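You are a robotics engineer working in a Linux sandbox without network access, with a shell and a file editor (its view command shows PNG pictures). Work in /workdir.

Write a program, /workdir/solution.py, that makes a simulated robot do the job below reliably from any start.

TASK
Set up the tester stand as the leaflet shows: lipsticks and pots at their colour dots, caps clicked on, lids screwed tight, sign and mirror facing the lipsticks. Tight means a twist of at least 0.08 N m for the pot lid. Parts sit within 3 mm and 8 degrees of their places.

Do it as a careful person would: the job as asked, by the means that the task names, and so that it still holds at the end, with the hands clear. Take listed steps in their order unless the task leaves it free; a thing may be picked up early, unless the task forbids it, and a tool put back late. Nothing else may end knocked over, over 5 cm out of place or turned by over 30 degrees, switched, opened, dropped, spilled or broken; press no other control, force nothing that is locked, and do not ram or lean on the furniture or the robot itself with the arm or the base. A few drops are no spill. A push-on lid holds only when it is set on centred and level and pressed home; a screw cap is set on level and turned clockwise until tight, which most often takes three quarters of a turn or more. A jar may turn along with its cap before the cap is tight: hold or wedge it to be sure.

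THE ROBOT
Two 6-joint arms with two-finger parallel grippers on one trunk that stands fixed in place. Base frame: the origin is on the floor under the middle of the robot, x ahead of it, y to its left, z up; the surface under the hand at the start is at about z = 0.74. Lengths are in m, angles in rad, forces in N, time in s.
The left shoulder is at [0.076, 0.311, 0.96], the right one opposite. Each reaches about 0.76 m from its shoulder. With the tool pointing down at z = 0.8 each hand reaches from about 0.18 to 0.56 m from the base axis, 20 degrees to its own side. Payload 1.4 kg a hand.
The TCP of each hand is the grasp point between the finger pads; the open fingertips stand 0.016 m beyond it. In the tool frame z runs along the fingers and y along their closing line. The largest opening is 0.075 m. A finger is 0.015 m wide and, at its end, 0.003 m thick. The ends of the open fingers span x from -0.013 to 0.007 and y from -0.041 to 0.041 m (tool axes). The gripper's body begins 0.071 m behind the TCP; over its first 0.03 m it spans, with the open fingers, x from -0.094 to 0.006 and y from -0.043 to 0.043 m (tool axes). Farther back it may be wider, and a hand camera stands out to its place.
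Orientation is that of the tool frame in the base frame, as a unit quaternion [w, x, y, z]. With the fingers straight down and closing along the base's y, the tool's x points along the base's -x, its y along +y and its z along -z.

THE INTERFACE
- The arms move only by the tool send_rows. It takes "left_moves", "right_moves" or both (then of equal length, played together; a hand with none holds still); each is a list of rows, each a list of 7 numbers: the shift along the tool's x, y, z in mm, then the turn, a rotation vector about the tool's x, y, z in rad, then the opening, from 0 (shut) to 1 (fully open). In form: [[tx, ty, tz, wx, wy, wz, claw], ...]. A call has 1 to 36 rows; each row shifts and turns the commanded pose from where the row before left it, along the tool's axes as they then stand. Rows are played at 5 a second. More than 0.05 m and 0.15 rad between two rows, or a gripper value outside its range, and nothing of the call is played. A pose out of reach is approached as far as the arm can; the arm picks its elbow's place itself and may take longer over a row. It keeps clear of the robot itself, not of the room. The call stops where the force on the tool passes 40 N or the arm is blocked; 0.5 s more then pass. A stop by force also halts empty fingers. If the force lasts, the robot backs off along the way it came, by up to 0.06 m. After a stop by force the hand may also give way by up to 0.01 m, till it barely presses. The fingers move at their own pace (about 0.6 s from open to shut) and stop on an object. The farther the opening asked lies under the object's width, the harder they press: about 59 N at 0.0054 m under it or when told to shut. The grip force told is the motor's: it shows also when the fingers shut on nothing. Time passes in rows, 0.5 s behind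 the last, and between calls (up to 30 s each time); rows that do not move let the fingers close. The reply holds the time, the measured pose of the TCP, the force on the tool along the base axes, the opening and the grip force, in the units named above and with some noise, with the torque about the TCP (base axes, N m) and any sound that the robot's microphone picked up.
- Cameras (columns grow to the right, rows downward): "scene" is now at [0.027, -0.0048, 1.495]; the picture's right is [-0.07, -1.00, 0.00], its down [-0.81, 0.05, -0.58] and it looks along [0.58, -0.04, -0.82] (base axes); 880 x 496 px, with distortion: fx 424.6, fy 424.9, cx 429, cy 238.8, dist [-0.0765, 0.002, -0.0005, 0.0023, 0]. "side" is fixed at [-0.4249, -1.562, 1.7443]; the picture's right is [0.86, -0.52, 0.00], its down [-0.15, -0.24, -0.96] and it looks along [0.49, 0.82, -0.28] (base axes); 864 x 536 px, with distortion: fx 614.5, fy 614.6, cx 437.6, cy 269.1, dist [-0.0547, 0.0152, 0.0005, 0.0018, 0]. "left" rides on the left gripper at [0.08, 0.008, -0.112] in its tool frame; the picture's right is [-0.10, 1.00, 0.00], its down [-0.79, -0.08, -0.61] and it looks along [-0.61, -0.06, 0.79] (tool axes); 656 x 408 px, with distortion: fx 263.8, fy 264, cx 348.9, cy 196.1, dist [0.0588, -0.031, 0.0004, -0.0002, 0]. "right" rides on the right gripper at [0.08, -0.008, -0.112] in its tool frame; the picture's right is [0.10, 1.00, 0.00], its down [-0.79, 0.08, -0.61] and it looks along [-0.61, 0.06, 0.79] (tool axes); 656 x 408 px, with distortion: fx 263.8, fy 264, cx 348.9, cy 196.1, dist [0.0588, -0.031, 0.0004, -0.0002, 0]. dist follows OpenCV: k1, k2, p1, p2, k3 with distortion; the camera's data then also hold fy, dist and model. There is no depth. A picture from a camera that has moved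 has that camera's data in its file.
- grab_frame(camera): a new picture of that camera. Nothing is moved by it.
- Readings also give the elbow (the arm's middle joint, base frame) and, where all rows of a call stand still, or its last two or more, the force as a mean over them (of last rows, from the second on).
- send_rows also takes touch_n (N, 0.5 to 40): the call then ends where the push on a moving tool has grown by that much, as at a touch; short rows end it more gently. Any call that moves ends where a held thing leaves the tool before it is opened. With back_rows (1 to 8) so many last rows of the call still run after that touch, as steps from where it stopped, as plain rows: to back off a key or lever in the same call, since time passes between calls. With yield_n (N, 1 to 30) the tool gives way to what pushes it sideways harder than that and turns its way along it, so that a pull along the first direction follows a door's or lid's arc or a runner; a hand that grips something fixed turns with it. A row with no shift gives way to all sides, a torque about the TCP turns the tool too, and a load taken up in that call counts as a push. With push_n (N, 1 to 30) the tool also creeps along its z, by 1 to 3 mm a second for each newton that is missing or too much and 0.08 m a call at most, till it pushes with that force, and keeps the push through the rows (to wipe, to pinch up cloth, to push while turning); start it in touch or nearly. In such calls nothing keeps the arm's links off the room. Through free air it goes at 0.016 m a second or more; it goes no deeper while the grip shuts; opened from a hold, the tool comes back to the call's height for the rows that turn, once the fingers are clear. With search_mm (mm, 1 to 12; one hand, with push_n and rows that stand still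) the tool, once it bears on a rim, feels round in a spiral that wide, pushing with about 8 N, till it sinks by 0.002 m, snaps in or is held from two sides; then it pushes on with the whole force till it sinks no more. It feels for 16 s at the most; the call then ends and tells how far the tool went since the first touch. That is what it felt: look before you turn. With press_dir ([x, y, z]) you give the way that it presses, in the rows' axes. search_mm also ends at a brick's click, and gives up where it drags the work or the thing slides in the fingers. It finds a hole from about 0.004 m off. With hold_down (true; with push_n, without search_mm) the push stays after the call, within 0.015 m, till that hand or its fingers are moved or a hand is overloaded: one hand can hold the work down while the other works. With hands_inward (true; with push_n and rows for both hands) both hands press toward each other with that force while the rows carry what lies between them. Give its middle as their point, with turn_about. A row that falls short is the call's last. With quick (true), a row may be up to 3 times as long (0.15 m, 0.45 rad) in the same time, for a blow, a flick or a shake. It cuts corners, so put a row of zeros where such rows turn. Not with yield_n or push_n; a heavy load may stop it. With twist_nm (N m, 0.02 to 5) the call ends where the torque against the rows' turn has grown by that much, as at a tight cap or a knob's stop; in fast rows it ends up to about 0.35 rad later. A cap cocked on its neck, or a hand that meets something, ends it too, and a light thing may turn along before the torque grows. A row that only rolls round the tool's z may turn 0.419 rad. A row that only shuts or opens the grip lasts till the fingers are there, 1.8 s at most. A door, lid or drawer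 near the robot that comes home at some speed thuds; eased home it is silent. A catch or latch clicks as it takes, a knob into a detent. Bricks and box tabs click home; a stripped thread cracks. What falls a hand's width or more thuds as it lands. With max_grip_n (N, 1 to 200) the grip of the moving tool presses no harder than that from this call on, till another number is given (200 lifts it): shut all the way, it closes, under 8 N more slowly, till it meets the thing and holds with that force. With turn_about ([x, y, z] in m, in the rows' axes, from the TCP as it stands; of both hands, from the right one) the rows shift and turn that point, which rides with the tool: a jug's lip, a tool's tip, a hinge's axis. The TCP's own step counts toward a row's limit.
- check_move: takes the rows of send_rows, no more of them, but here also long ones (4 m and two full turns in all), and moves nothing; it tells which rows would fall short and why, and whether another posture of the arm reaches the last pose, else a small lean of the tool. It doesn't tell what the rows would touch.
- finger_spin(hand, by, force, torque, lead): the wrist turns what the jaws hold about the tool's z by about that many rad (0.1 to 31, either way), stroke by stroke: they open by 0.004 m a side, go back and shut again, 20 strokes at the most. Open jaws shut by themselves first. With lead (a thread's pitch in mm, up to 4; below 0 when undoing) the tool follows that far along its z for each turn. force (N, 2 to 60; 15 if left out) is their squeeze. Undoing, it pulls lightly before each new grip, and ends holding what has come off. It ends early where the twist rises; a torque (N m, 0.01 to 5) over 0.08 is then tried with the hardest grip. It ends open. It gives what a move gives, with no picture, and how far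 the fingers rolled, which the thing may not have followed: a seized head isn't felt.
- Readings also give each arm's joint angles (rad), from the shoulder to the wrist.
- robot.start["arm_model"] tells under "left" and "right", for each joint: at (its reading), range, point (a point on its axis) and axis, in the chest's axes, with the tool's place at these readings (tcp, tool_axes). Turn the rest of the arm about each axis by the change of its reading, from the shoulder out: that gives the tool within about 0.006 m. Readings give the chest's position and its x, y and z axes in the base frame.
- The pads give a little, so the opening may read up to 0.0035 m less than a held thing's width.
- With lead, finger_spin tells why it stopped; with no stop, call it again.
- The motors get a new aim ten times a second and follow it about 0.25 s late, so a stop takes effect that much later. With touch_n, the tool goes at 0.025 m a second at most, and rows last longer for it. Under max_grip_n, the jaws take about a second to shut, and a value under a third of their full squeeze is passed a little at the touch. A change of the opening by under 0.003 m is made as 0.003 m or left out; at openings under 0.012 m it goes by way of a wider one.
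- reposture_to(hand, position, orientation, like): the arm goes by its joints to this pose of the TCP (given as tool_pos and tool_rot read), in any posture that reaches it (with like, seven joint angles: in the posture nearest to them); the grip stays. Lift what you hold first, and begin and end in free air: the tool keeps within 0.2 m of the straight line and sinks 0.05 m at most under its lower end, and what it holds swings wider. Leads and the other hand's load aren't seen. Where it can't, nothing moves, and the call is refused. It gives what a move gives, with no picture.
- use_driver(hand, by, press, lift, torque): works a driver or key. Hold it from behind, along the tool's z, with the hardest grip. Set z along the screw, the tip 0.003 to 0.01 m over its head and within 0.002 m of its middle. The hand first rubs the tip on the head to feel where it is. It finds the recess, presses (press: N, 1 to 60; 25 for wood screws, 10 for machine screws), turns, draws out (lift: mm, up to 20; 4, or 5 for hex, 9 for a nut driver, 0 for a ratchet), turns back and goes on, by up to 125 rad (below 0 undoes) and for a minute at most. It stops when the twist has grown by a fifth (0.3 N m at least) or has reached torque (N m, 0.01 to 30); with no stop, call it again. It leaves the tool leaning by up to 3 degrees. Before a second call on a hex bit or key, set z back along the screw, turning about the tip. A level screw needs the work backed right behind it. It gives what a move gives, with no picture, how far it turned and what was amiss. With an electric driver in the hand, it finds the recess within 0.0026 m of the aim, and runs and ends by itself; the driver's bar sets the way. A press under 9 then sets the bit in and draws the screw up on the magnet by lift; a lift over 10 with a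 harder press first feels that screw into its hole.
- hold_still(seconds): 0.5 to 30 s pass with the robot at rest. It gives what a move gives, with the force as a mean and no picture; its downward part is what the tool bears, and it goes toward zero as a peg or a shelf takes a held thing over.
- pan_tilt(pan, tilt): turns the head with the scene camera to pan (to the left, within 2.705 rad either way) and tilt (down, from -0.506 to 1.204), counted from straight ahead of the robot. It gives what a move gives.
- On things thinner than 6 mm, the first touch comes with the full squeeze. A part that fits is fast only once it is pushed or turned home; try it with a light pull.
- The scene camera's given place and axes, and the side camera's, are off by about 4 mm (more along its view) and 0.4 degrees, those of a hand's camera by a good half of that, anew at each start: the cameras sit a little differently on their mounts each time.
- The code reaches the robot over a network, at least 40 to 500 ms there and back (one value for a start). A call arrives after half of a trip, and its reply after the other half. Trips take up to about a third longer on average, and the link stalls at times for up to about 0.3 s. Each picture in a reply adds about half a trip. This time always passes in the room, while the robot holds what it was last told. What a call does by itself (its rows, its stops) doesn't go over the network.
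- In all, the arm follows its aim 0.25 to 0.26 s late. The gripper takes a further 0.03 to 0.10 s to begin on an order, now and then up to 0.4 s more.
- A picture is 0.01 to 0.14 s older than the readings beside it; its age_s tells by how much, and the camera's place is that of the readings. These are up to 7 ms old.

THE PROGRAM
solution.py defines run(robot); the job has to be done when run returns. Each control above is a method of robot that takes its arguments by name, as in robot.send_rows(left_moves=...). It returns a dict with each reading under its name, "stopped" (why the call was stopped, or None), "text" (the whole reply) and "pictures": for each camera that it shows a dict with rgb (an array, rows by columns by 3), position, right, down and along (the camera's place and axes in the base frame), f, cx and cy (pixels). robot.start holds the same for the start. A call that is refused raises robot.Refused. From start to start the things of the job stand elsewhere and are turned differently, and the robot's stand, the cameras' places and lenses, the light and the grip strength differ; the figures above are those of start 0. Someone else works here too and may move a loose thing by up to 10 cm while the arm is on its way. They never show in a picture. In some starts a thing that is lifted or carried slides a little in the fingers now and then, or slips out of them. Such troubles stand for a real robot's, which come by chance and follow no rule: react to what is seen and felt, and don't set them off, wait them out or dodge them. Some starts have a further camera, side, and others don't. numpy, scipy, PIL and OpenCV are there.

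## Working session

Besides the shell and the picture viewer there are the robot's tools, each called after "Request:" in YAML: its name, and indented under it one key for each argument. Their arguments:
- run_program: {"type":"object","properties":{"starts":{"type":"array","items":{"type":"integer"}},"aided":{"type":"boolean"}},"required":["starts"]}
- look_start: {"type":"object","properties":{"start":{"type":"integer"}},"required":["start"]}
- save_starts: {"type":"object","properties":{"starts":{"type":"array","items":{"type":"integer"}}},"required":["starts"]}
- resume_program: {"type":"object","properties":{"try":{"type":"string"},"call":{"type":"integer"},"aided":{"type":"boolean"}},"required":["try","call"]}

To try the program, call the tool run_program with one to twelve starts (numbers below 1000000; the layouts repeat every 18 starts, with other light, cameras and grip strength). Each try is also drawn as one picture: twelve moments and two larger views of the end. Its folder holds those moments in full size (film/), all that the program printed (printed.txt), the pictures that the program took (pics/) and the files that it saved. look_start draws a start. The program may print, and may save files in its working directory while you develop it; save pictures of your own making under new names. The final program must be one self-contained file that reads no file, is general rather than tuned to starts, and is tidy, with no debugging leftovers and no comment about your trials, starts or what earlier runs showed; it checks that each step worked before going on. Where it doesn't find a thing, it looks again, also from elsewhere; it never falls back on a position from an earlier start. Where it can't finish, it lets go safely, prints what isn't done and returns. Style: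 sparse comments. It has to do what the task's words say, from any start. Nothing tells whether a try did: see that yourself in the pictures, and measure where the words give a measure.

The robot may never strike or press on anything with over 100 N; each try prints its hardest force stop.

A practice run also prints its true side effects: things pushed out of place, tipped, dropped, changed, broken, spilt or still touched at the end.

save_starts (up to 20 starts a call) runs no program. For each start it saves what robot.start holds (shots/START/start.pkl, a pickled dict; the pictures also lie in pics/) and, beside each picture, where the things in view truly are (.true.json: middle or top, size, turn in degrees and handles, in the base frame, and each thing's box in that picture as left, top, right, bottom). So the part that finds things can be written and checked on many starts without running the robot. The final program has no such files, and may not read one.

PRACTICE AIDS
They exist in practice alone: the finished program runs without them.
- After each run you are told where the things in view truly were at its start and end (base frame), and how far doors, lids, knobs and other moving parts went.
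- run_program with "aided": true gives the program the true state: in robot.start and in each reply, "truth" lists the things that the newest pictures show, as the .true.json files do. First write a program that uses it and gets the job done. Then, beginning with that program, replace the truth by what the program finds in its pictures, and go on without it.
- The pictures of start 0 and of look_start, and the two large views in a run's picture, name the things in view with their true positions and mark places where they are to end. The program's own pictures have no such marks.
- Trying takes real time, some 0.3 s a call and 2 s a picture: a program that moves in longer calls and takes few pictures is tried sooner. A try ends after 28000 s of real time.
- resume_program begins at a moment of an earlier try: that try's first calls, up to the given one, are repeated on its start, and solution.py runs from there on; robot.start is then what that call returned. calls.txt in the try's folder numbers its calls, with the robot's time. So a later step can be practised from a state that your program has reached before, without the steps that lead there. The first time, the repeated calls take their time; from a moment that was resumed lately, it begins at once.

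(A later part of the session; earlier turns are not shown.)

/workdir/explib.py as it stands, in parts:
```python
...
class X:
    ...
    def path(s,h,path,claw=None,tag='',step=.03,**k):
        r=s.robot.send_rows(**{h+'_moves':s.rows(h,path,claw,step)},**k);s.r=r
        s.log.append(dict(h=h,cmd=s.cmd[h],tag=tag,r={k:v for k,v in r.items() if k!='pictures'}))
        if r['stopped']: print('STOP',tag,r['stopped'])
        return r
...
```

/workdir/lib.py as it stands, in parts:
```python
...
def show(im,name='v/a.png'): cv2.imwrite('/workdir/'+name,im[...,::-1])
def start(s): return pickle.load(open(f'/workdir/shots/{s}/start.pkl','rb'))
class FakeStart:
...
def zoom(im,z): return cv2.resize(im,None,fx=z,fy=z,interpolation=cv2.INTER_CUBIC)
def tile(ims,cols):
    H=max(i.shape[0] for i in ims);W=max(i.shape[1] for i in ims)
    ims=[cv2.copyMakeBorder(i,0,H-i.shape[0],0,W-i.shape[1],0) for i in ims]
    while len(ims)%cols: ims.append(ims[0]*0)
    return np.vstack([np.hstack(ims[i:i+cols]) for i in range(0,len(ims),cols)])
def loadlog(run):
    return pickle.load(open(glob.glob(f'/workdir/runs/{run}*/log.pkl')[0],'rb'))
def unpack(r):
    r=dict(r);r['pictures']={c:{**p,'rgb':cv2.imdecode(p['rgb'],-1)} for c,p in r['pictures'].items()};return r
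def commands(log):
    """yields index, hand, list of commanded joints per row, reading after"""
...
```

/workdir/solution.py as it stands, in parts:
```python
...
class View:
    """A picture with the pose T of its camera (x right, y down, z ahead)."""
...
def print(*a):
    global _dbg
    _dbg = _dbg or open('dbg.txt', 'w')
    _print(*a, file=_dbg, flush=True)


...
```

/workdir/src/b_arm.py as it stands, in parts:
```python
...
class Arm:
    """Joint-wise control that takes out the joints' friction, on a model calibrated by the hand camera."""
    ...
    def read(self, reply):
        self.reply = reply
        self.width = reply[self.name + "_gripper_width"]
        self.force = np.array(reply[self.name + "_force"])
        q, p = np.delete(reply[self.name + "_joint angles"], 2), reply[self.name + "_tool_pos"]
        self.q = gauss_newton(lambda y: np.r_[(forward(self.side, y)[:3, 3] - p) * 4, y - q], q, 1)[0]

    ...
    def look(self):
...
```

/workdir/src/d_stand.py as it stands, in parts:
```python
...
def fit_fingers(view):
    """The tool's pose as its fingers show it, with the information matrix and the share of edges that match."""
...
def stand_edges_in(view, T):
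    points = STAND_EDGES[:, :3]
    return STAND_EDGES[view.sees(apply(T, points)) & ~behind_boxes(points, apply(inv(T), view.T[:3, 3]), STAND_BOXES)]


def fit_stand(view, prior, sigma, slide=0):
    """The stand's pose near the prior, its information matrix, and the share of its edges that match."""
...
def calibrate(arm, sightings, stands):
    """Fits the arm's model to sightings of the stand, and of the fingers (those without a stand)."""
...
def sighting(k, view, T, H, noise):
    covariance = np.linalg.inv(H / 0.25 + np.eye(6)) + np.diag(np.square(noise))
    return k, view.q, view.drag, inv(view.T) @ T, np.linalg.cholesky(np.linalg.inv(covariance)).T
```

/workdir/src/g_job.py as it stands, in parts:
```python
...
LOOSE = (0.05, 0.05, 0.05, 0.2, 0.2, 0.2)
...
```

Request:
run_program:
  starts: [9,10,11,12,13,14,15,16,17]
  aided: true

```text
start 9: the program ran to its end; ended at 103 s after 57 calls; force stops 0; side effects: none; picture: runs/010_start9/film.png
truly, at the start (base frame, m): tester stand middle [0.54, -0.09, 0.76], turned -90.0 degrees; tester lipstick middle [0.537, 0.171, 0.78], turned -91.0 degrees; tester lipstick middle [0.335, 0.211, 0.774], turned 13.0 degrees; tester lipstick middle [0.476, 0.122, 0.78], turned -91.0 degrees; tester lipstick middle [0.538, 0.221, 0.78], turned -91.0 degrees; tester lipstick middle [0.392, 0.192, 0.774], turned -69.0 degrees; cream pot middle [0.475, -0.44, 0.764], turned -90.0 degrees; cream pot middle [0.492, -0.269, 0.764], turned 87.0 degrees; cream pot middle [0.473, -0.36, 0.764], turned -166.0 degrees; swab cup middle [0.702, -0.467, 0.774], turned 42.0 degrees; tester sign middle [0.663, 0.193, 0.796], turned -91.0 degrees; tester mirror middle [0.655, -0.415, 0.796], turned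 -90.0 degrees; lipstick cap middle [0.624, 0.284, 0.756], turned 94.0 degrees; lipstick cap middle [0.582, 0.219, 0.756], turned 96.0 degrees; lipstick cap middle [0.597, 0.169, 0.767], turned -1.0 degrees; lipstick cap middle [0.596, 0.114, 0.767], turned -1.0 degrees
truly, at the end (base frame, m): tester stand middle [0.54, -0.09, 0.76], turned -90.0 degrees; tester lipstick middle [0.537, 0.171, 0.78], turned -91.0 degrees; tester lipstick middle [0.335, 0.211, 0.774], turned 13.0 degrees; tester lipstick middle [0.476, 0.122, 0.78], turned -91.0 degrees; tester lipstick middle [0.538, 0.221, 0.78], turned -91.0 degrees; tester lipstick middle [0.392, 0.192, 0.774], turned -69.0 degrees; cream pot middle [0.475, -0.44, 0.764], turned -90.0 degrees; cream pot middle [0.492, -0.269, 0.764], turned 87.0 degrees; cream pot middle [0.473, -0.36, 0.764], turned -166.0 degrees; swab cup middle [0.702, -0.467, 0.774], turned 42.0 degrees; tester sign middle [0.663, 0.193, 0.796], turned -91.0 degrees; tester mirror middle [0.655, -0.415, 0.796], turned -90.0 degrees; lipstick cap middle [0.624, 0.284, 0.756], turned 94.0 degrees; lipstick cap middle [0.582, 0.219, 0.756], turned 96.0 degrees; lipstick cap middle [0.597, 0.169, 0.767], turned -1.0 degrees; lipstick cap middle [0.596, 0.114, 0.767], turned -1.0 degrees

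start 10: the program ran to its end; ended at 93 s after 57 calls; force stops 0; side effects: none; picture: runs/010_start10/film.png
truly, at the start (base frame, m): tester stand middle [0.54, -0.09, 0.76], turned -90.0 degrees; tester lipstick middle [0.53, 0.165, 0.78], turned -90.0 degrees; tester lipstick middle [0.293, 0.255, 0.774], turned -30.0 degrees; tester lipstick middle [0.456, 0.134, 0.78], turned 25.0 degrees; tester lipstick middle [0.53, 0.215, 0.78], turned -90.0 degrees; tester lipstick middle [0.47, 0.19, 0.78], turned -90.0 degrees; cream pot middle [0.465, -0.441, 0.764], turned -90.0 degrees; cream pot middle [0.473, -0.305, 0.764], turned -60.0 degrees; cream pot middle [0.465, -0.371, 0.764], turned -90.0 degrees; swab cup middle [0.644, -0.326, 0.78], turned -156.0 degrees; tester sign middle [0.655, 0.19, 0.796], turned -90.0 degrees; tester mirror middle [0.645, -0.416, 0.796], turned -90.0 degrees; lipstick cap middle [0.574, 0.275, 0.756], turned -52.0 degrees; lipstick cap middle [0.573, 0.209, 0.756], turned -160.0 degrees; lipstick cap middle [0.564, 0.16, 0.756], turned 120.0 degrees; lipstick cap middle [0.619, 0.074, 0.755], turned -35.0 degrees
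truly, at the end (base frame, m): tester stand middle [0.54, -0.09, 0.76], turned -90.0 degrees; tester lipstick middle [0.53, 0.165, 0.78], turned -90.0 degrees; tester lipstick middle [0.293, 0.255, 0.774], turned -30.0 degrees; tester lipstick middle [0.456, 0.134, 0.78], turned 25.0 degrees; tester lipstick middle [0.53, 0.215, 0.78], turned -90.0 degrees; tester lipstick middle [0.47, 0.19, 0.78], turned -90.0 degrees; cream pot middle [0.465, -0.441, 0.764], turned -90.0 degrees; cream pot middle [0.473, -0.305, 0.764], turned -60.0 degrees; cream pot middle [0.465, -0.371, 0.764], turned -90.0 degrees; swab cup middle [0.644, -0.326, 0.78], turned -156.0 degrees; tester sign middle [0.655, 0.19, 0.796], turned -90.0 degrees; tester mirror middle [0.645, -0.416, 0.796], turned -90.0 degrees; lipstick cap middle [0.574, 0.275, 0.756], turned -52.0 degrees; lipstick cap middle [0.573, 0.209, 0.756], turned -160.0 degrees; lipstick cap middle [0.564, 0.16, 0.756], turned 120.0 degrees; lipstick cap middle [0.619, 0.074, 0.755], turned -35.0 degrees

start 11: the program ran to its end; ended at 105 s after 57 calls; force stops 0; side effects: none; picture: runs/010_start11/film.png
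truly, at the start (base frame, m): tester stand middle [0.49, 0.01, 0.76], turned -90.0 degrees; tester lipstick middle [0.48, 0.265, 0.78], turned -90.0 degrees; tester lipstick middle [0.341, 0.36, 0.749], turned -86.0 degrees; tester lipstick middle [0.442, 0.222, 0.78], turned 56.0 degrees; tester lipstick middle [0.48, 0.315, 0.78], turned -90.0 degrees; tester lipstick middle [0.243, 0.267, 0.774], turned -79.0 degrees; cream pot middle [0.429, -0.36, 0.764], turned 154.0 degrees; cream pot middle [0.444, -0.185, 0.764], turned -140.0 degrees; cream pot middle [0.425, -0.27, 0.764], turned -90.0 degrees; swab cup middle [0.69, -0.353, 0.757], turned -88.0 degrees; tester sign middle [0.605, 0.29, 0.796], turned -90.0 degrees; tester mirror middle [0.605, -0.315, 0.796], turned -90.0 degrees; lipstick cap middle [0.54, 0.37, 0.767], turned 0.0 degrees; lipstick cap middle [0.54, 0.32, 0.767], turned 0.0 degrees; lipstick cap middle [0.54, 0.265, 0.767], turned 0.0 degrees; lipstick cap middle [0.573, 0.222, 0.756], turned -140.0 degrees
truly, at the end (base frame, m): tester stand middle [0.49, 0.01, 0.76], turned -90.0 degrees; tester lipstick middle [0.48, 0.265, 0.78], turned -90.0 degrees; tester lipstick middle [0.341, 0.36, 0.749], turned -86.0 degrees; tester lipstick middle [0.442, 0.222, 0.78], turned 56.0 degrees; tester lipstick middle [0.48, 0.315, 0.78], turned -90.0 degrees; tester lipstick middle [0.243, 0.267, 0.774], turned -79.0 degrees; cream pot middle [0.429, -0.36, 0.764], turned 154.0 degrees; cream pot middle [0.444, -0.185, 0.764], turned -140.0 degrees; cream pot middle [0.425, -0.27, 0.764], turned -90.0 degrees; swab cup middle [0.69, -0.353, 0.757], turned -88.0 degrees; tester sign middle [0.605, 0.29, 0.796], turned -90.0 degrees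; tester mirror middle [0.605, -0.315, 0.796], turned -90.0 degrees; lipstick cap middle [0.54, 0.37, 0.767], turned 0.0 degrees; lipstick cap middle [0.54, 0.32, 0.767], turned 0.0 degrees; lipstick cap middle [0.54, 0.265, 0.767], turned 0.0 degrees; lipstick cap middle [0.573, 0.222, 0.756], turned -140.0 degrees

start 12: the program ran to its end; ended at 117 s after 57 calls; force stops 0; side effects: none; picture: runs/010_start12/film.png
truly, at the start (base frame, m): tester stand middle [0.505, -0.132, 0.76], turned -169.0 degrees; tester lipstick middle [0.53, 0.165, 0.78], turned -90.0 degrees; tester lipstick middle [0.301, 0.229, 0.774], turned 64.0 degrees; tester lipstick middle [0.471, 0.082, 0.78], turned -121.0 degrees; tester lipstick middle [0.53, 0.215, 0.78], turned -90.0 degrees; tester lipstick middle [0.462, 0.166, 0.78], turned -163.0 degrees; cream pot middle [0.475, -0.44, 0.764], turned -90.0 degrees; cream pot middle [0.48, -0.289, 0.764], turned 144.0 degrees; cream pot middle [0.471, -0.387, 0.764], turned -84.0 degrees; swab cup middle [0.657, -0.306, 0.78], turned -140.0 degrees; tester sign middle [0.655, 0.19, 0.796], turned -90.0 degrees; tester mirror middle [0.655, -0.415, 0.796], turned -90.0 degrees; lipstick cap middle [0.577, 0.269, 0.756], turned -163.0 degrees; lipstick cap middle [0.59, 0.22, 0.767], turned 0.0 degrees; lipstick cap middle [0.59, 0.165, 0.767], turned 0.0 degrees; lipstick cap middle [0.612, 0.128, 0.756], turned -78.0 degrees
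truly, at the end (base frame, m): tester stand middle [0.505, -0.132, 0.76], turned -169.0 degrees; tester lipstick middle [0.53, 0.165, 0.78], turned -90.0 degrees; tester lipstick middle [0.301, 0.229, 0.774], turned 64.0 degrees; tester lipstick middle [0.471, 0.082, 0.78], turned -121.0 degrees; tester lipstick middle [0.53, 0.215, 0.78], turned -90.0 degrees; tester lipstick middle [0.462, 0.166, 0.78], turned -163.0 degrees; cream pot middle [0.475, -0.44, 0.764], turned -90.0 degrees; cream pot middle [0.48, -0.289, 0.764], turned 144.0 degrees; cream pot middle [0.471, -0.387, 0.764], turned -84.0 degrees; swab cup middle [0.657, -0.306, 0.78], turned -140.0 degrees; tester sign middle [0.655, 0.19, 0.796], turned -90.0 degrees; tester mirror middle [0.655, -0.415, 0.796], turned -90.0 degrees; lipstick cap middle [0.577, 0.269, 0.756], turned -163.0 degrees; lipstick cap middle [0.59, 0.22, 0.767], turned 0.0 degrees; lipstick cap middle [0.59, 0.165, 0.767], turned 0.0 degrees; lipstick cap middle [0.612, 0.128, 0.756], turned -78.0 degrees

start 13: the program ran to its end; ended at 96 s after 57 calls; force stops 0; side effects: none; picture: runs/010_start13/film.png
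truly, at the start (base frame, m): tester stand middle [0.534, -0.123, 0.76], turned -167.0 degrees; tester lipstick middle [0.53, 0.165, 0.78], turned -90.0 degrees; tester lipstick middle [0.395, 0.244, 0.749], turned 92.0 degrees; tester lipstick middle [0.462, 0.06, 0.774], turned -115.0 degrees; tester lipstick middle [0.53, 0.215, 0.78], turned -90.0 degrees; tester lipstick middle [0.392, 0.195, 0.749], turned -89.0 degrees; cream pot middle [0.495, -0.463, 0.764], turned -12.0 degrees; cream pot middle [0.476, -0.312, 0.764], turned 40.0 degrees; cream pot middle [0.502, -0.375, 0.764], turned -92.0 degrees; swab cup middle [0.633, -0.466, 0.78], turned -100.0 degrees; tester sign middle [0.655, 0.19, 0.796], turned -90.0 degrees; tester mirror middle [0.668, -0.413, 0.796], turned -90.0 degrees; lipstick cap middle [0.597, 0.277, 0.756], turned 98.0 degrees; lipstick cap middle [0.613, 0.209, 0.756], turned -177.0 degrees; lipstick cap middle [0.581, 0.171, 0.756], turned 174.0 degrees; lipstick cap middle [0.59, 0.11, 0.767], turned 0.0 degrees
truly, at the end (base frame, m): tester stand middle [0.534, -0.123, 0.76], turned -167.0 degrees; tester lipstick middle [0.53, 0.165, 0.78], turned -90.0 degrees; tester lipstick middle [0.395, 0.244, 0.749], turned 92.0 degrees; tester lipstick middle [0.462, 0.06, 0.774], turned -115.0 degrees; tester lipstick middle [0.53, 0.215, 0.78], turned -90.0 degrees; tester lipstick middle [0.392, 0.195, 0.749], turned -89.0 degrees; cream pot middle [0.495, -0.463, 0.764], turned -12.0 degrees; cream pot middle [0.476, -0.312, 0.764], turned 40.0 degrees; cream pot middle [0.502, -0.375, 0.764], turned -92.0 degrees; swab cup middle [0.633, -0.466, 0.78], turned -100.0 degrees; tester sign middle [0.655, 0.19, 0.796], turned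 -90.0 degrees; tester mirror middle [0.668, -0.413, 0.796], turned -90.0 degrees; lipstick cap middle [0.597, 0.277, 0.756], turned 98.0 degrees; lipstick cap middle [0.613, 0.209, 0.756], turned -177.0 degrees; lipstick cap middle [0.581, 0.171, 0.756], turned 174.0 degrees; lipstick cap middle [0.59, 0.11, 0.767], turned 0.0 degrees

start 14: the program ran to its end; ended at 106 s after 57 calls; force stops 0; side effects: none; picture: runs/010_start14/film.png
truly, at the start (base frame, m): tester stand middle [0.48, -0.145, 0.76], turned -178.0 degrees; tester lipstick middle [0.507, 0.1, 0.78], turned 91.0 degrees; tester lipstick middle [0.443, 0.261, 0.778], turned -179.0 degrees; tester lipstick middle [0.468, 0.063, 0.78], turned -90.0 degrees; tester lipstick middle [0.529, 0.163, 0.78], turned -90.0 degrees; tester lipstick middle [0.46, 0.16, 0.78], turned 68.0 degrees; cream pot middle [0.482, -0.485, 0.764], turned 37.0 degrees; cream pot middle [0.475, -0.35, 0.764], turned -90.0 degrees; cream pot middle [0.475, -0.42, 0.764], turned -90.0 degrees; swab cup middle [0.721, -0.38, 0.757], turned -90.0 degrees; tester sign middle [0.654, 0.137, 0.796], turned -90.0 degrees; tester mirror middle [0.655, -0.465, 0.796], turned -90.0 degrees; lipstick cap middle [0.613, 0.228, 0.756], turned -113.0 degrees; lipstick cap middle [0.6, 0.195, 0.756], turned 163.0 degrees; lipstick cap middle [0.606, 0.147, 0.756], turned 143.0 degrees; lipstick cap middle [0.611, -0.01, 0.75], turned 97.0 degrees
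truly, at the end (base frame, m): tester stand middle [0.48, -0.145, 0.76], turned -178.0 degrees; tester lipstick middle [0.507, 0.1, 0.78], turned 91.0 degrees; tester lipstick middle [0.443, 0.261, 0.778], turned -179.0 degrees; tester lipstick middle [0.468, 0.063, 0.78], turned -90.0 degrees; tester lipstick middle [0.529, 0.163, 0.78], turned -90.0 degrees; tester lipstick middle [0.46, 0.16, 0.78], turned 68.0 degrees; cream pot middle [0.482, -0.485, 0.764], turned 37.0 degrees; cream pot middle [0.475, -0.35, 0.764], turned -90.0 degrees; cream pot middle [0.475, -0.42, 0.764], turned -90.0 degrees; swab cup middle [0.721, -0.38, 0.757], turned -90.0 degrees; tester sign middle [0.654, 0.137, 0.796], turned -90.0 degrees; tester mirror middle [0.655, -0.465, 0.796], turned -90.0 degrees; lipstick cap middle [0.613, 0.228, 0.756], turned -113.0 degrees; lipstick cap middle [0.6, 0.195, 0.756], turned 163.0 degrees; lipstick cap middle [0.606, 0.147, 0.756], turned 143.0 degrees; lipstick cap middle [0.611, -0.01, 0.75], turned 97.0 degrees

start 15: the program ran to its end; ended at 97 s after 57 calls; force stops 0; side effects: none; picture: runs/010_start15/film.png
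truly, at the start (base frame, m): tester stand middle [0.512, 0.004, 0.76], turned -95.0 degrees; tester lipstick middle [0.53, 0.265, 0.78], turned -90.0 degrees; tester lipstick middle [0.28, 0.275, 0.774], turned 93.0 degrees; tester lipstick middle [0.491, 0.246, 0.78], turned -8.0 degrees; tester lipstick middle [0.53, 0.315, 0.78], turned -90.0 degrees; tester lipstick middle [0.363, 0.27, 0.774], turned -178.0 degrees; cream pot middle [0.466, -0.347, 0.764], turned -90.0 degrees; cream pot middle [0.465, -0.207, 0.764], turned -90.0 degrees; cream pot middle [0.482, -0.273, 0.764], turned 134.0 degrees; swab cup middle [0.603, -0.347, 0.78], turned 163.0 degrees; tester sign middle [0.655, 0.29, 0.796], turned -90.0 degrees; tester mirror middle [0.646, -0.321, 0.796], turned -90.0 degrees; lipstick cap middle [0.585, 0.39, 0.756], turned -139.0 degrees; lipstick cap middle [0.568, 0.299, 0.756], turned 12.0 degrees; lipstick cap middle [0.604, 0.271, 0.756], turned 168.0 degrees; lipstick cap middle [0.59, 0.21, 0.767], turned 0.0 degrees
truly, at the end (base frame, m): tester stand middle [0.512, 0.004, 0.76], turned -95.0 degrees; tester lipstick middle [0.53, 0.265, 0.78], turned -90.0 degrees; tester lipstick middle [0.28, 0.275, 0.774], turned 93.0 degrees; tester lipstick middle [0.491, 0.246, 0.78], turned -8.0 degrees; tester lipstick middle [0.53, 0.315, 0.78], turned -90.0 degrees; tester lipstick middle [0.363, 0.27, 0.774], turned -178.0 degrees; cream pot middle [0.466, -0.347, 0.764], turned -90.0 degrees; cream pot middle [0.465, -0.207, 0.764], turned -90.0 degrees; cream pot middle [0.482, -0.273, 0.764], turned 134.0 degrees; swab cup middle [0.603, -0.347, 0.78], turned 163.0 degrees; tester sign middle [0.655, 0.29, 0.796], turned -90.0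 degrees; tester mirror middle [0.646, -0.321, 0.796], turned -90.0 degrees; lipstick cap middle [0.585, 0.39, 0.756], turned -139.0 degrees; lipstick cap middle [0.568, 0.299, 0.756], turned 12.0 degrees; lipstick cap middle [0.604, 0.271, 0.756], turned 168.0 degrees; lipstick cap middle [0.59, 0.21, 0.767], turned 0.0 degrees

start 16: the program ran to its end; ended at 101 s after 57 calls; force stops 0; side effects: none; picture: runs/010_start16/film.png
truly, at the start (base frame, m): tester stand middle [0.471, -0.097, 0.76], turned 154.0 degrees; tester lipstick middle [0.529, 0.156, 0.78], turned -90.0 degrees; tester lipstick middle [0.287, 0.231, 0.774], turned -92.0 degrees; tester lipstick middle [0.463, 0.136, 0.78], turned 124.0 degrees; tester lipstick middle [0.552, 0.193, 0.78], turned -10.0 degrees; tester lipstick middle [0.469, 0.18, 0.78], turned -90.0 degrees; cream pot middle [0.475, -0.44, 0.764], turned -90.0 degrees; cream pot middle [0.475, -0.3, 0.764], turned -90.0 degrees; cream pot middle [0.462, -0.378, 0.764], turned -120.0 degrees; swab cup middle [0.721, -0.268, 0.774], turned -88.0 degrees; tester sign middle [0.654, 0.181, 0.796], turned -90.0 degrees; tester mirror middle [0.655, -0.415, 0.796], turned -90.0 degrees; lipstick cap middle [0.603, 0.279, 0.756], turned 5.0 degrees; lipstick cap middle [0.589, 0.211, 0.767], turned 0.0 degrees; lipstick cap middle [0.589, 0.156, 0.767], turned 0.0 degrees; lipstick cap middle [0.579, 0.109, 0.756], turned -164.0 degrees
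truly, at the end (base frame, m): tester stand middle [0.471, -0.097, 0.76], turned 154.0 degrees; tester lipstick middle [0.529, 0.156, 0.78], turned -90.0 degrees; tester lipstick middle [0.287, 0.231, 0.774], turned -92.0 degrees; tester lipstick middle [0.463, 0.136, 0.78], turned 124.0 degrees; tester lipstick middle [0.552, 0.193, 0.78], turned -10.0 degrees; tester lipstick middle [0.469, 0.18, 0.78], turned -90.0 degrees; cream pot middle [0.475, -0.44, 0.764], turned -90.0 degrees; cream pot middle [0.475, -0.3, 0.764], turned -90.0 degrees; cream pot middle [0.462, -0.378, 0.764], turned -120.0 degrees; swab cup middle [0.721, -0.268, 0.774], turned -88.0 degrees; tester sign middle [0.654, 0.181, 0.796], turned -90.0 degrees; tester mirror middle [0.655, -0.415, 0.796], turned -90.0 degrees; lipstick cap middle [0.603, 0.279, 0.756], turned 5.0 degrees; lipstick cap middle [0.589, 0.211, 0.767], turned 0.0 degrees; lipstick cap middle [0.589, 0.156, 0.767], turned 0.0 degrees; lipstick cap middle [0.579, 0.109, 0.756], turned -164.0 degrees

start 17: the program ran to its end; ended at 105 s after 57 calls; force stops 0; side effects: none; picture: runs/010_start17/film.png
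truly, at the start (base frame, m): tester stand middle [0.495, -0.036, 0.76], turned -168.0 degrees; tester lipstick middle [0.53, 0.265, 0.78], turned -90.0 degrees; tester lipstick middle [0.399, 0.369, 0.749], turned 91.0 degrees; tester lipstick middle [0.47, 0.215, 0.78], turned -90.0 degrees; tester lipstick middle [0.53, 0.315, 0.78], turned -90.0 degrees; tester lipstick middle [0.436, 0.256, 0.78], turned 114.0 degrees; cream pot middle [0.475, -0.34, 0.764], turned -90.0 degrees; cream pot middle [0.475, -0.2, 0.764], turned -90.0 degrees; cream pot middle [0.475, -0.27, 0.764], turned -90.0 degrees; swab cup middle [0.722, -0.22, 0.757], turned 89.0 degrees; tester sign middle [0.655, 0.29, 0.796], turned -90.0 degrees; tester mirror middle [0.655, -0.315, 0.796], turned -90.0 degrees; lipstick cap middle [0.592, 0.395, 0.756], turned 161.0 degrees; lipstick cap middle [0.59, 0.32, 0.767], turned 0.0 degrees; lipstick cap middle [0.59, 0.265, 0.767], turned 0.0 degrees; lipstick cap middle [0.567, 0.218, 0.756], turned -157.0 degrees
truly, at the end (base frame, m): tester stand middle [0.495, -0.036, 0.76], turned -168.0 degrees; tester lipstick middle [0.53, 0.265, 0.78], turned -90.0 degrees; tester lipstick middle [0.399, 0.369, 0.749], turned 91.0 degrees; tester lipstick middle [0.47, 0.215, 0.78], turned -90.0 degrees; tester lipstick middle [0.53, 0.315, 0.78], turned -90.0 degrees; tester lipstick middle [0.436, 0.256, 0.78], turned 114.0 degrees; cream pot middle [0.475, -0.34, 0.764], turned -90.0 degrees; cream pot middle [0.475, -0.2, 0.764], turned -90.0 degrees; cream pot middle [0.475, -0.27, 0.764], turned -90.0 degrees; swab cup middle [0.722, -0.22, 0.757], turned 89.0 degrees; tester sign middle [0.655, 0.29, 0.796], turned -90.0 degrees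; tester mirror middle [0.655, -0.315, 0.796], turned -90.0 degrees; lipstick cap middle [0.592, 0.395, 0.756], turned 161.0 degrees; lipstick cap middle [0.59, 0.32, 0.767], turned 0.0 degrees; lipstick cap middle [0.59, 0.265, 0.767], turned 0.0 degrees; lipstick cap middle [0.567, 0.218, 0.756], turned -157.0 degrees
```

```bash
cd /workdir; for d in runs/010_*; do echo $d; grep -v '^left\|^right\|^fingers' $d/dbg.txt; grep '^left' $d/dbg.txt | tail -1;grep '^right' $d/dbg.txt | tail -1; done
```

```text
runs/010_start10
cpu 5 calls 58
left 0.96 [-0.6 -0.  -0.2 -1.1  1.3  0.1] [1.1 2.  1.5 1.2 1.1 1.1]
right 0.93 [-1.2  1.6 -0.2 -0.4 -0.3  0.2] [1.4 1.1 0.6 1.1 2.1 1.7]
runs/010_start11
cpu 5 calls 58
left 0.95 [-0.2 -0.2 -0.2 -4.5 -0.5  1. ] [0.8 2.  0.8 1.  2.4 1.5]
right 0.97 [-0.3  0.1 -1.  -1.2  0.5  0.8] [1.1 2.1 1.3 1.7 2.4 1. ]
runs/010_start12
cpu 5 calls 58
left 0.98 [-0.1 -0.3 -0.7 -2.  -4.2  1. ] [1.  1.9 0.9 1.4 1.3 1.3]
right 0.9 [-0.2 -0.5  1.1 -0.9 -1.3 -1.2] [1.  2.1 1.3 2.5 3.8 1.5]
runs/010_start13
cpu 5 calls 58
left 0.98 [-0.7 -0.2  0.6  1.9  0.5  0.8] [1.5 2.4 1.6 1.9 1.  1.6]
right 0.93 [-0.8 -0.3  0.1  0.1  0.2  0.9] [0.7 0.9 1.2 1.1 1.3 1.1]
runs/010_start14
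cpu 5 calls 58
left 0.96 [ 0.8 -1.9 -2.2 -4.  -3.8 -0.3] [1.6 2.  1.4 1.9 1.5 0.8]
right 0.87 [-0.   0.  -0.3  3.1  0.3 -1.3] [0.9 3.1 1.4 1.2 2.  0.8]
runs/010_start15
cpu 5 calls 58
left 0.95 [ -2.   -1.8  -1.7 -10.3   2.9   1.9] [1.6 2.7 1.7 1.6 2.  2.2]
right 0.98 [-0.6 -0.8 -1.1 -5.5  0.6  1.5] [1.4 2.3 1.6 1.6 2.2 1.9]
runs/010_start16
cpu 5 calls 58
left 0.96 [-2.1 -0.2  0.3  3.2  2.5  5.6] [1.4 2.2 1.3 0.9 2.3 3.3]
right 0.86 [ 0.7  1.1 -1.1  4.1  0.  -2.1] [1.9 2.4 1.9 1.5 1.5 0.8]
runs/010_start17
cpu 5 calls 58
left 0.93 [-1.3 -0.4  0.3 -3.9 -1.2 -3.4] [1.2 1.3 1.9 3.2 3.3 1.2]
right 0.87 [-0.9 -0.  -1.   2.3  0.4 -3.9] [1.  2.3 2.  0.8 2.4 2.2]
runs/010_start9
cpu 5 calls 58
left 0.94 [-1.4 -1.1 -1.9 -4.8  5.8  1. ] [0.8 2.2 2.  1.3 0.8 1.4]
right 0.96 [-0.3  1.2 -0.5  3.3 -1.6 -0.4] [0.9 1.5 1.1 1.5 2.  1.1]
```

```bash
cd /workdir; ls -l --time-style=full-iso runs/010_*/survey.pkl runs/010_*/solution.py | awk '{print $7,$9}' | cut -c1-8,19-; cat >> lib.py <<'E'
def loadsurvey(s):
    d=pickle.load(open(glob.glob(f'/workdir/runs/0[01][09]_start{s}/survey.pkl')[0],'rb'));out=[]
    for x in d['views']:
        w=View.__new__(View);w.__dict__.update(x);w.rgb=cv2.imdecode(x['png'],-1);w.free=cv2.imdecode(x['free'],-1);del w.png;out.append(w)
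    d['views']=out;return d
E
cat > t.py <<'E'
from lib import *
for s in (3,5,4):
    d=loadsurvey(s);print(s,(d['x'][0]*1e3).round(1))
d=loadsurvey(14);show(tile([zoom(v.rgb,.7) for v in d['views'][1:]],4))
E
python t.py
```

```text
15:10:52 runs/010_start10/solution.py
15:12:21 runs/010_start10/survey.pkl
15:11:02 runs/010_start11/solution.py
15:12:37 runs/010_start11/survey.pkl
15:10:06 runs/010_start12/solution.py
15:11:50 runs/010_start12/survey.pkl
15:10:08 runs/010_start13/solution.py
15:11:49 runs/010_start13/survey.pkl
15:11:03 runs/010_start14/solution.py
15:12:35 runs/010_start14/survey.pkl
15:10:04 runs/010_start15/solution.py
15:11:42 runs/010_start15/survey.pkl
15:11:38 runs/010_start16/solution.py
15:13:08 runs/010_start16/survey.pkl
15:10:07 runs/010_start17/solution.py
15:11:47 runs/010_start17/survey.pkl
15:11:01 runs/010_start9/solution.py
15:12:33 runs/010_start9/survey.pkl
3 [ 23.3  32.7 -43.7  55.2  20.  -44.8  -8.4   7.8  15.9  13.4   0.1   4.8  14.4   6.5  -1.7  15.5 -13.3   0.3   0.8  -2.   -3.2   4.8   4.9]
5 [-36.2  -3.9 -65.4  81.5   9.  -78.5  11.1  15.1 -23.6  39.1  18.7   2.3   7.3 -16.8 -11.5   8.9   9.9   0.3  -1.6  -4.6  -1.3   9.   10.2]
4 [ -4.8   4.5   4.5   8.1 -10.6  29.3   0.7  -0.2   1.3   2.    0.8   1.5   6.9  -2.6   4.1   9.2   1.1   1.    2.7   2.4  -4.7   1.7   1.4]
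```

View /workdir/v/a.png

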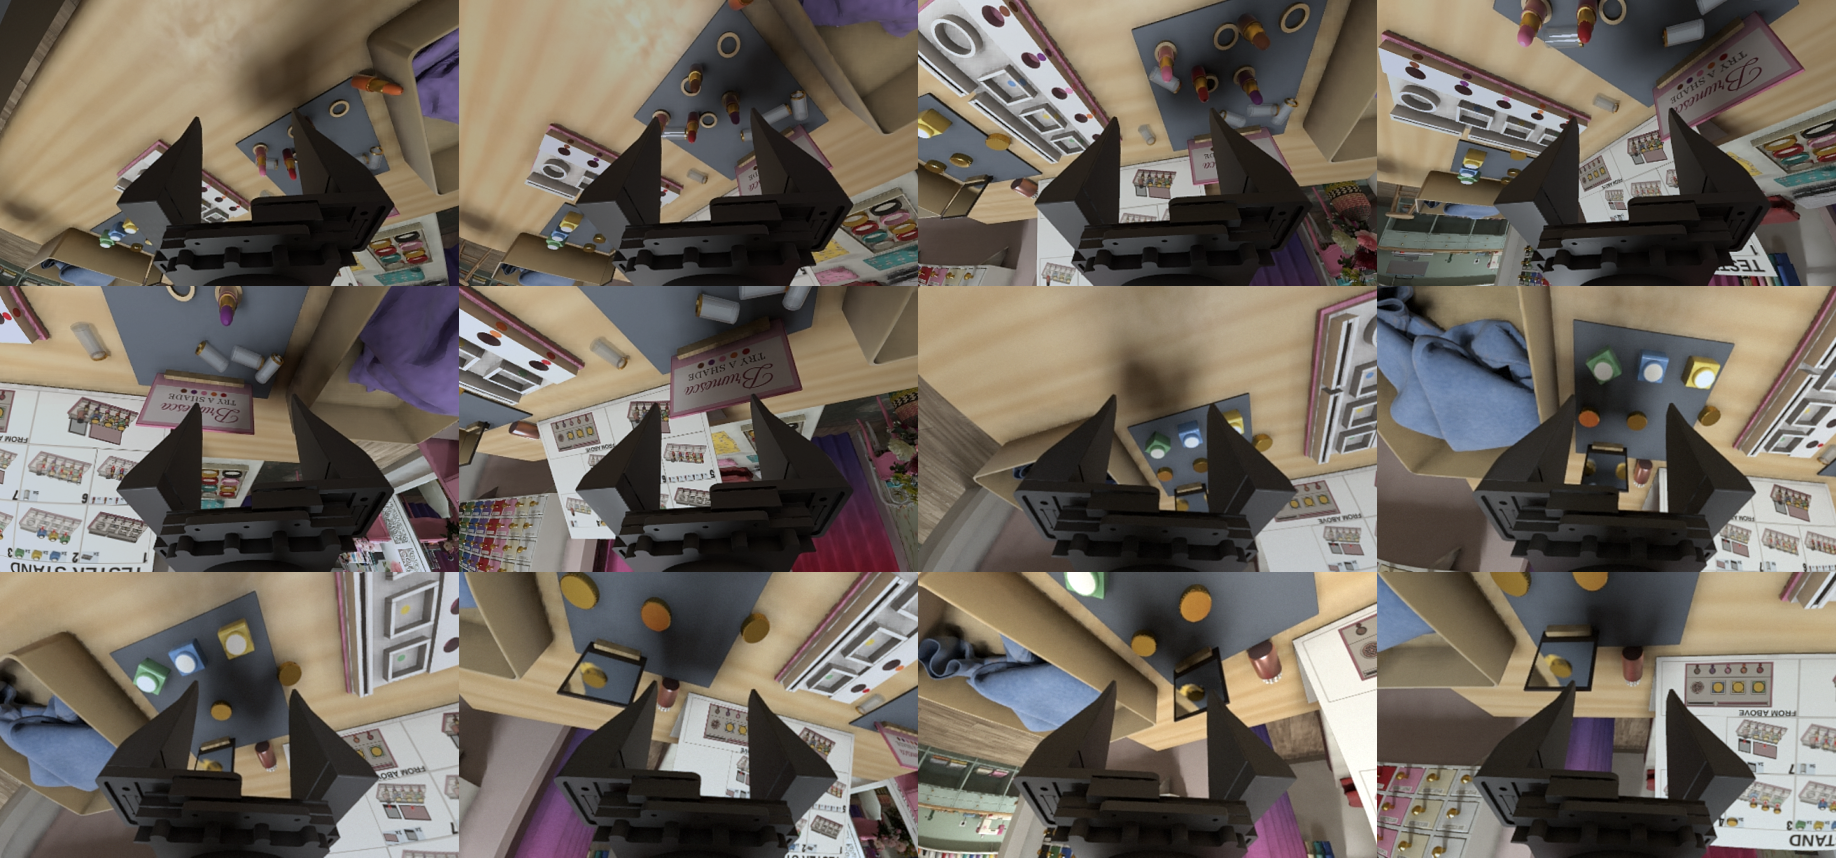

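```bash
cd /workdir; cat >> lib.py <<'E'
class Replay:
    """serves a recorded log again; calls must come in the same order"""
    class Refused(Exception): pass
    def __init__(s,log): s.log=log;s.i=0;s.start=unpack(log[0][2]);s.truth=None
    def __getattr__(s,name):
        def call(**k):
            s.i+=1
            if s.i>=len(s.log) or s.log[s.i][0]!=name: raise EOFError((s.i,name))
            r=unpack(s.log[s.i][2]);s.truth=r.get('truth',s.truth);return r
        return call
def handviews(log):
    """hand views of a log with joints and drag"""
    arms={h:Arm(FakeStart(log[0][2]),h) for h in ('left','right')};st={}
    for i,h,qs,q0,q1,r in commands(log): st[i]=(h,qs[-1],r)
    for i,(name,k,r) in enumerate(log):
        if i in st: a=arms[st[i][0]];a.read(r);a.command=st[i][1]
        if name=='grab_frame' and k['camera'] in arms:
            a=arms[k['camera']];a.robot=type('R',(),{'grab_frame':lambda s,camera,r=r:unpack(r)})();yield i,a
E
cat > t.py <<'E'
from lib import *
import io,contextlib
out={}
for s in range(18):
    log=loadlog('0[01][09]_start%d'%s+'/../'+os.path.basename(glob.glob(f'runs/0[01][09]_start{s}')[0])+'/.') if 0 else pickle.load(open(glob.glob(f'runs/0[01][09]_start{s}/log.pkl')[0],'rb'))
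    d=loadsurvey(s);S=d['stand'];n={}
    for i,a in handviews(log):
        j=n[a.name]=n.get(a.name,-1)+1
        if j==0:
            v=a.look();T,H,sh=fit_fingers(v);out[s,a.name]=[S,[sighting(None,v,T,H,(2e-4,2e-4,2e-4,5e-3,5e-3,5e-3))]];a.x=d['x'][a.side>0]
        else:
            v=a.look();T,H,sh=fit_stand(v,S,LOOSE,55)
            if sh>.6 and len(stand_edges_in(v,T))>150: out[s,a.name][1].append(sighting(0,v,T,H,(3e-4,3e-4,3e-4,1e-3,1e-3,1e-3)))
    print(s,[len(out[s,h][1]) for h in('left','right')],end='; ')
pickle.dump(out,open('sightings.pkl','wb'))
E
python t.py
cat > t2.py <<'E'
from lib import *
out=pickle.load(open('sightings.pkl','rb'));st=FakeStart(start(0))
for (s,h),(S,sg) in out.items():
    a=Arm(st,h)
    for _ in range(2): m=calibrate(a,sg,[S])
    print(s,h[0],m.round(0).astype(int),(a.x[:17]*1e3).round().astype(int))
E
python t2.py
```

```text
0 [10, 10]; 1 [10, 10]; 2 [10, 10]; 3 [10, 10]; 4 [9, 10]; 5 [10, 10]; 6 [10, 10]; 7 [10, 10]; 8 [10, 10]; 9 [10, 10]; 10 [10, 10]; 11 [11, 9]; 12 [10, 10]; 13 [10, 10]; 14 [10, 10]; 15 [10, 10]; 16 [9, 10]; 17 [10, 10]; 0 l [2 3 2 2 2 3 3 5 4 4] [-16  16  -6  33 -34  34   2   1  -4  -8  -5   0   2  -2  -3   8 -21]
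0 r [2 3 2 2 3 2 3 2 3 3] [  0  15  -3 -43 -12 -11  -1  10   2  -5  -6   3 -14  -4  -2  -4 -23]
1 l [2 2 2 4 4 1 4 3 3 5] [ -4  15 -54  -7 -20  41  -2   4  -4 -10   0   2 -13   3  -6   9  -9]
1 r [2 4 2 1 2 2 3 3 5 5] [ 11  12 -25  67  15  18  -3  10   4  -6   3   0  10  -3  -9  -2 -13]
2 l [2 4 3 2 3 4 3 3 7 3] [-10  10 -42 108 -17 -16   2   7   0 -13  -1   3  12  -3 -13  12 -16]
2 r [2 2 3 2 2 2 2 1 4 3] [  9   7  -7  40  19 -25   0   6   0  -5  -1   2   9  -1  -4  -2 -12]
3 l [3 8 6 4 5 3 3 7 4 4] [ 10  22 -47  86  18 -56  -4  12   5  -5  -1   5  15  -1 -12   4 -23]
3 r [2 3 2 3 4 2 4 4 5 6] [ -5   8  -6  30  -4  50  -2   3  -2  -7  -1   5  11  -1  -2  -5 -10]
4 l [1 1 1 2 4 2 2 2 1] [ -6   8  -1  17 -15  30   1   0  -1  -4  -2   2   7  -3   2   9  -7]
4 r [2 3 3 2 2 1 1 3 4 1] [  4  24  -1 -12 -13  46  -2   3  -1  -6   4   1   3 -10  -1   0 -27]
5 l [ 1 26 20  3  9 12  6 12  8  5] [ -6 -30 -86 166   0 -37  10  56  25   9  -3   6  25  -8 -39  22 -25]
5 r [2 5 4 1 2 3 3 3 8 6] [ 11  -1 -26 109  28   4  -1  13   3  -5   2   5  29  -2 -12  -3  -5]
6 l [2 3 4 2 4 3 3 2 7 3] [-16   1  -7   8 -40 -16   4   5  -7  -7  -7   2   5   6  -5   4 -15]
6 r [2 3 2 2 1 1 1 1 2 2] [ 14  23  -4 -18  30   8  -3   4  -1  -8   3   0   3   5  -2   5 -25]
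7 l [2 2 3 2 2 3 2 6 5 1] [ -4  -3  -4  51  -1   8   0   0  -9 -12  -2   3  10   8  -6   5 -11]
7 r [2 3 3 2 3 1 2 2 5 3] [  1   6  -5  29  -4   9  -2   8   1  -7  -5   4   6   9  -5  -3 -15]
8 l [2 3 1 2 2 3 5 3 4 2] [ -1  22 -15  -8  19  40  -2   4   1 -11  -1   2 -10  -2   1   6 -17]
8 r [2 2 2 2 2 2 2 3 2 3] [ 15   9   9 -10  28 -12  -1   3  -2  -5  -2   1  -3  -1  -1  -3 -19]
9 l [2 4 2 2 2 4 2 5 6 1] [-28  20 -21  54 -68 -63  -1   1  -3  -7  -2   4   4  -2  -2  14 -12]
9 r [2 2 4 2 3 1 2 3 4 5] [  6  12  -8 -44  -6  64  -5   5  -1  -7  -4   4 -13  -5   2  -6  -9]
10 l [2 2 2 2 2 2 2 3 2 2] [ -9  14  -7 -10 -30  -8   1   3  -3  -8  -4   1   1   1   0   7 -16]
10 r [2 2 3 1 2 2 3 2 3 2] [ -5  -4 -19 -34 -14  14  -1  10  -4 -11  -6   2  -9   0  -6  -3  -7]
11 l [2 3 3 2 4 3 3 3 5 2 4] [ -5  10   4  24 -17  16   2  -1  -7 -10  -4   5  -3   8  -2   2 -17]
11 r [1 3 2 1 3 2 3 4 3] [  9  20 -11  34   9  49  -5   4   0  -7  -1   3  -2   3  -3   0 -19]
12 l [1 2 1 2 4 3 2 5 3 2] [ 13  15 -17  14  59 -29   1   6   0  -5   2   5   5  -7  -2   4 -18]
12 r [2 3 3 3 6 2 2 2 7 5] [ -6  15 -18  39 -19 -31  -3  11   4  -3  11   5  11  -2  -7  -1 -19]
13 l [1 3 2 2 2 2 2 1 3 1] [  7  25 -11 -10   2  -7   0   5  -1  -6  -3   2   0  -3   1   7 -26]
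13 r [1 3 2 1 2 1 2 2 4 2] [ -1  13   7 -16   9  -5  -3   3   2  -1  -4   1  -1  -4   2  -1 -14]
14 l [2 2 2 2 3 2 1 4 2 2] [  1  14 -13 -16  -5 -11   0   3  -3  -8  -3   4  -4  -2   2   8 -12]
14 r [1 5 2 2 4 2 2 3 4 3] [ -5  12 -18  28 -13   9  -4   5   4  -1   4   2   2  -5  -2   3  -3]
15 l [1 3 2 3 3 2 2 2 2 3] [ -6  10   7 -15  -7  41   3   3  -4  -8  -8   1  -9   6   0   3 -19]
15 r [2 3 1 2 3 2 2 2 2 2] [ -5   7   1 -14 -36  41   0   1  -6 -10  -2   2  -6   0   1  -4 -11]
16 l [2 3 2 1 2 3 3 3 2] [ -1  12   7 -40  11 -46   0  -2  -1  -4  -5   3  -9  -3   4   7 -15]
16 r [3 4 3 2 2 1 1 2 7 4] [ -2  11 -24  75 -25 -52  -3   9   5  -2   0   3   9  -2  -9   1 -10]
17 l [1 2 1 3 4 2 2 2 3 2] [ 25   6   1 -39  59  39   2   4  -3  -4  -6   2 -16  -3   1  10 -13]
17 r [ 5 17  7  7  7  5  6 11 17 34] [   0   -3 -124  223   30   26   -1   46   17  -20    7    4    7   -2  -39    7   -1]
```

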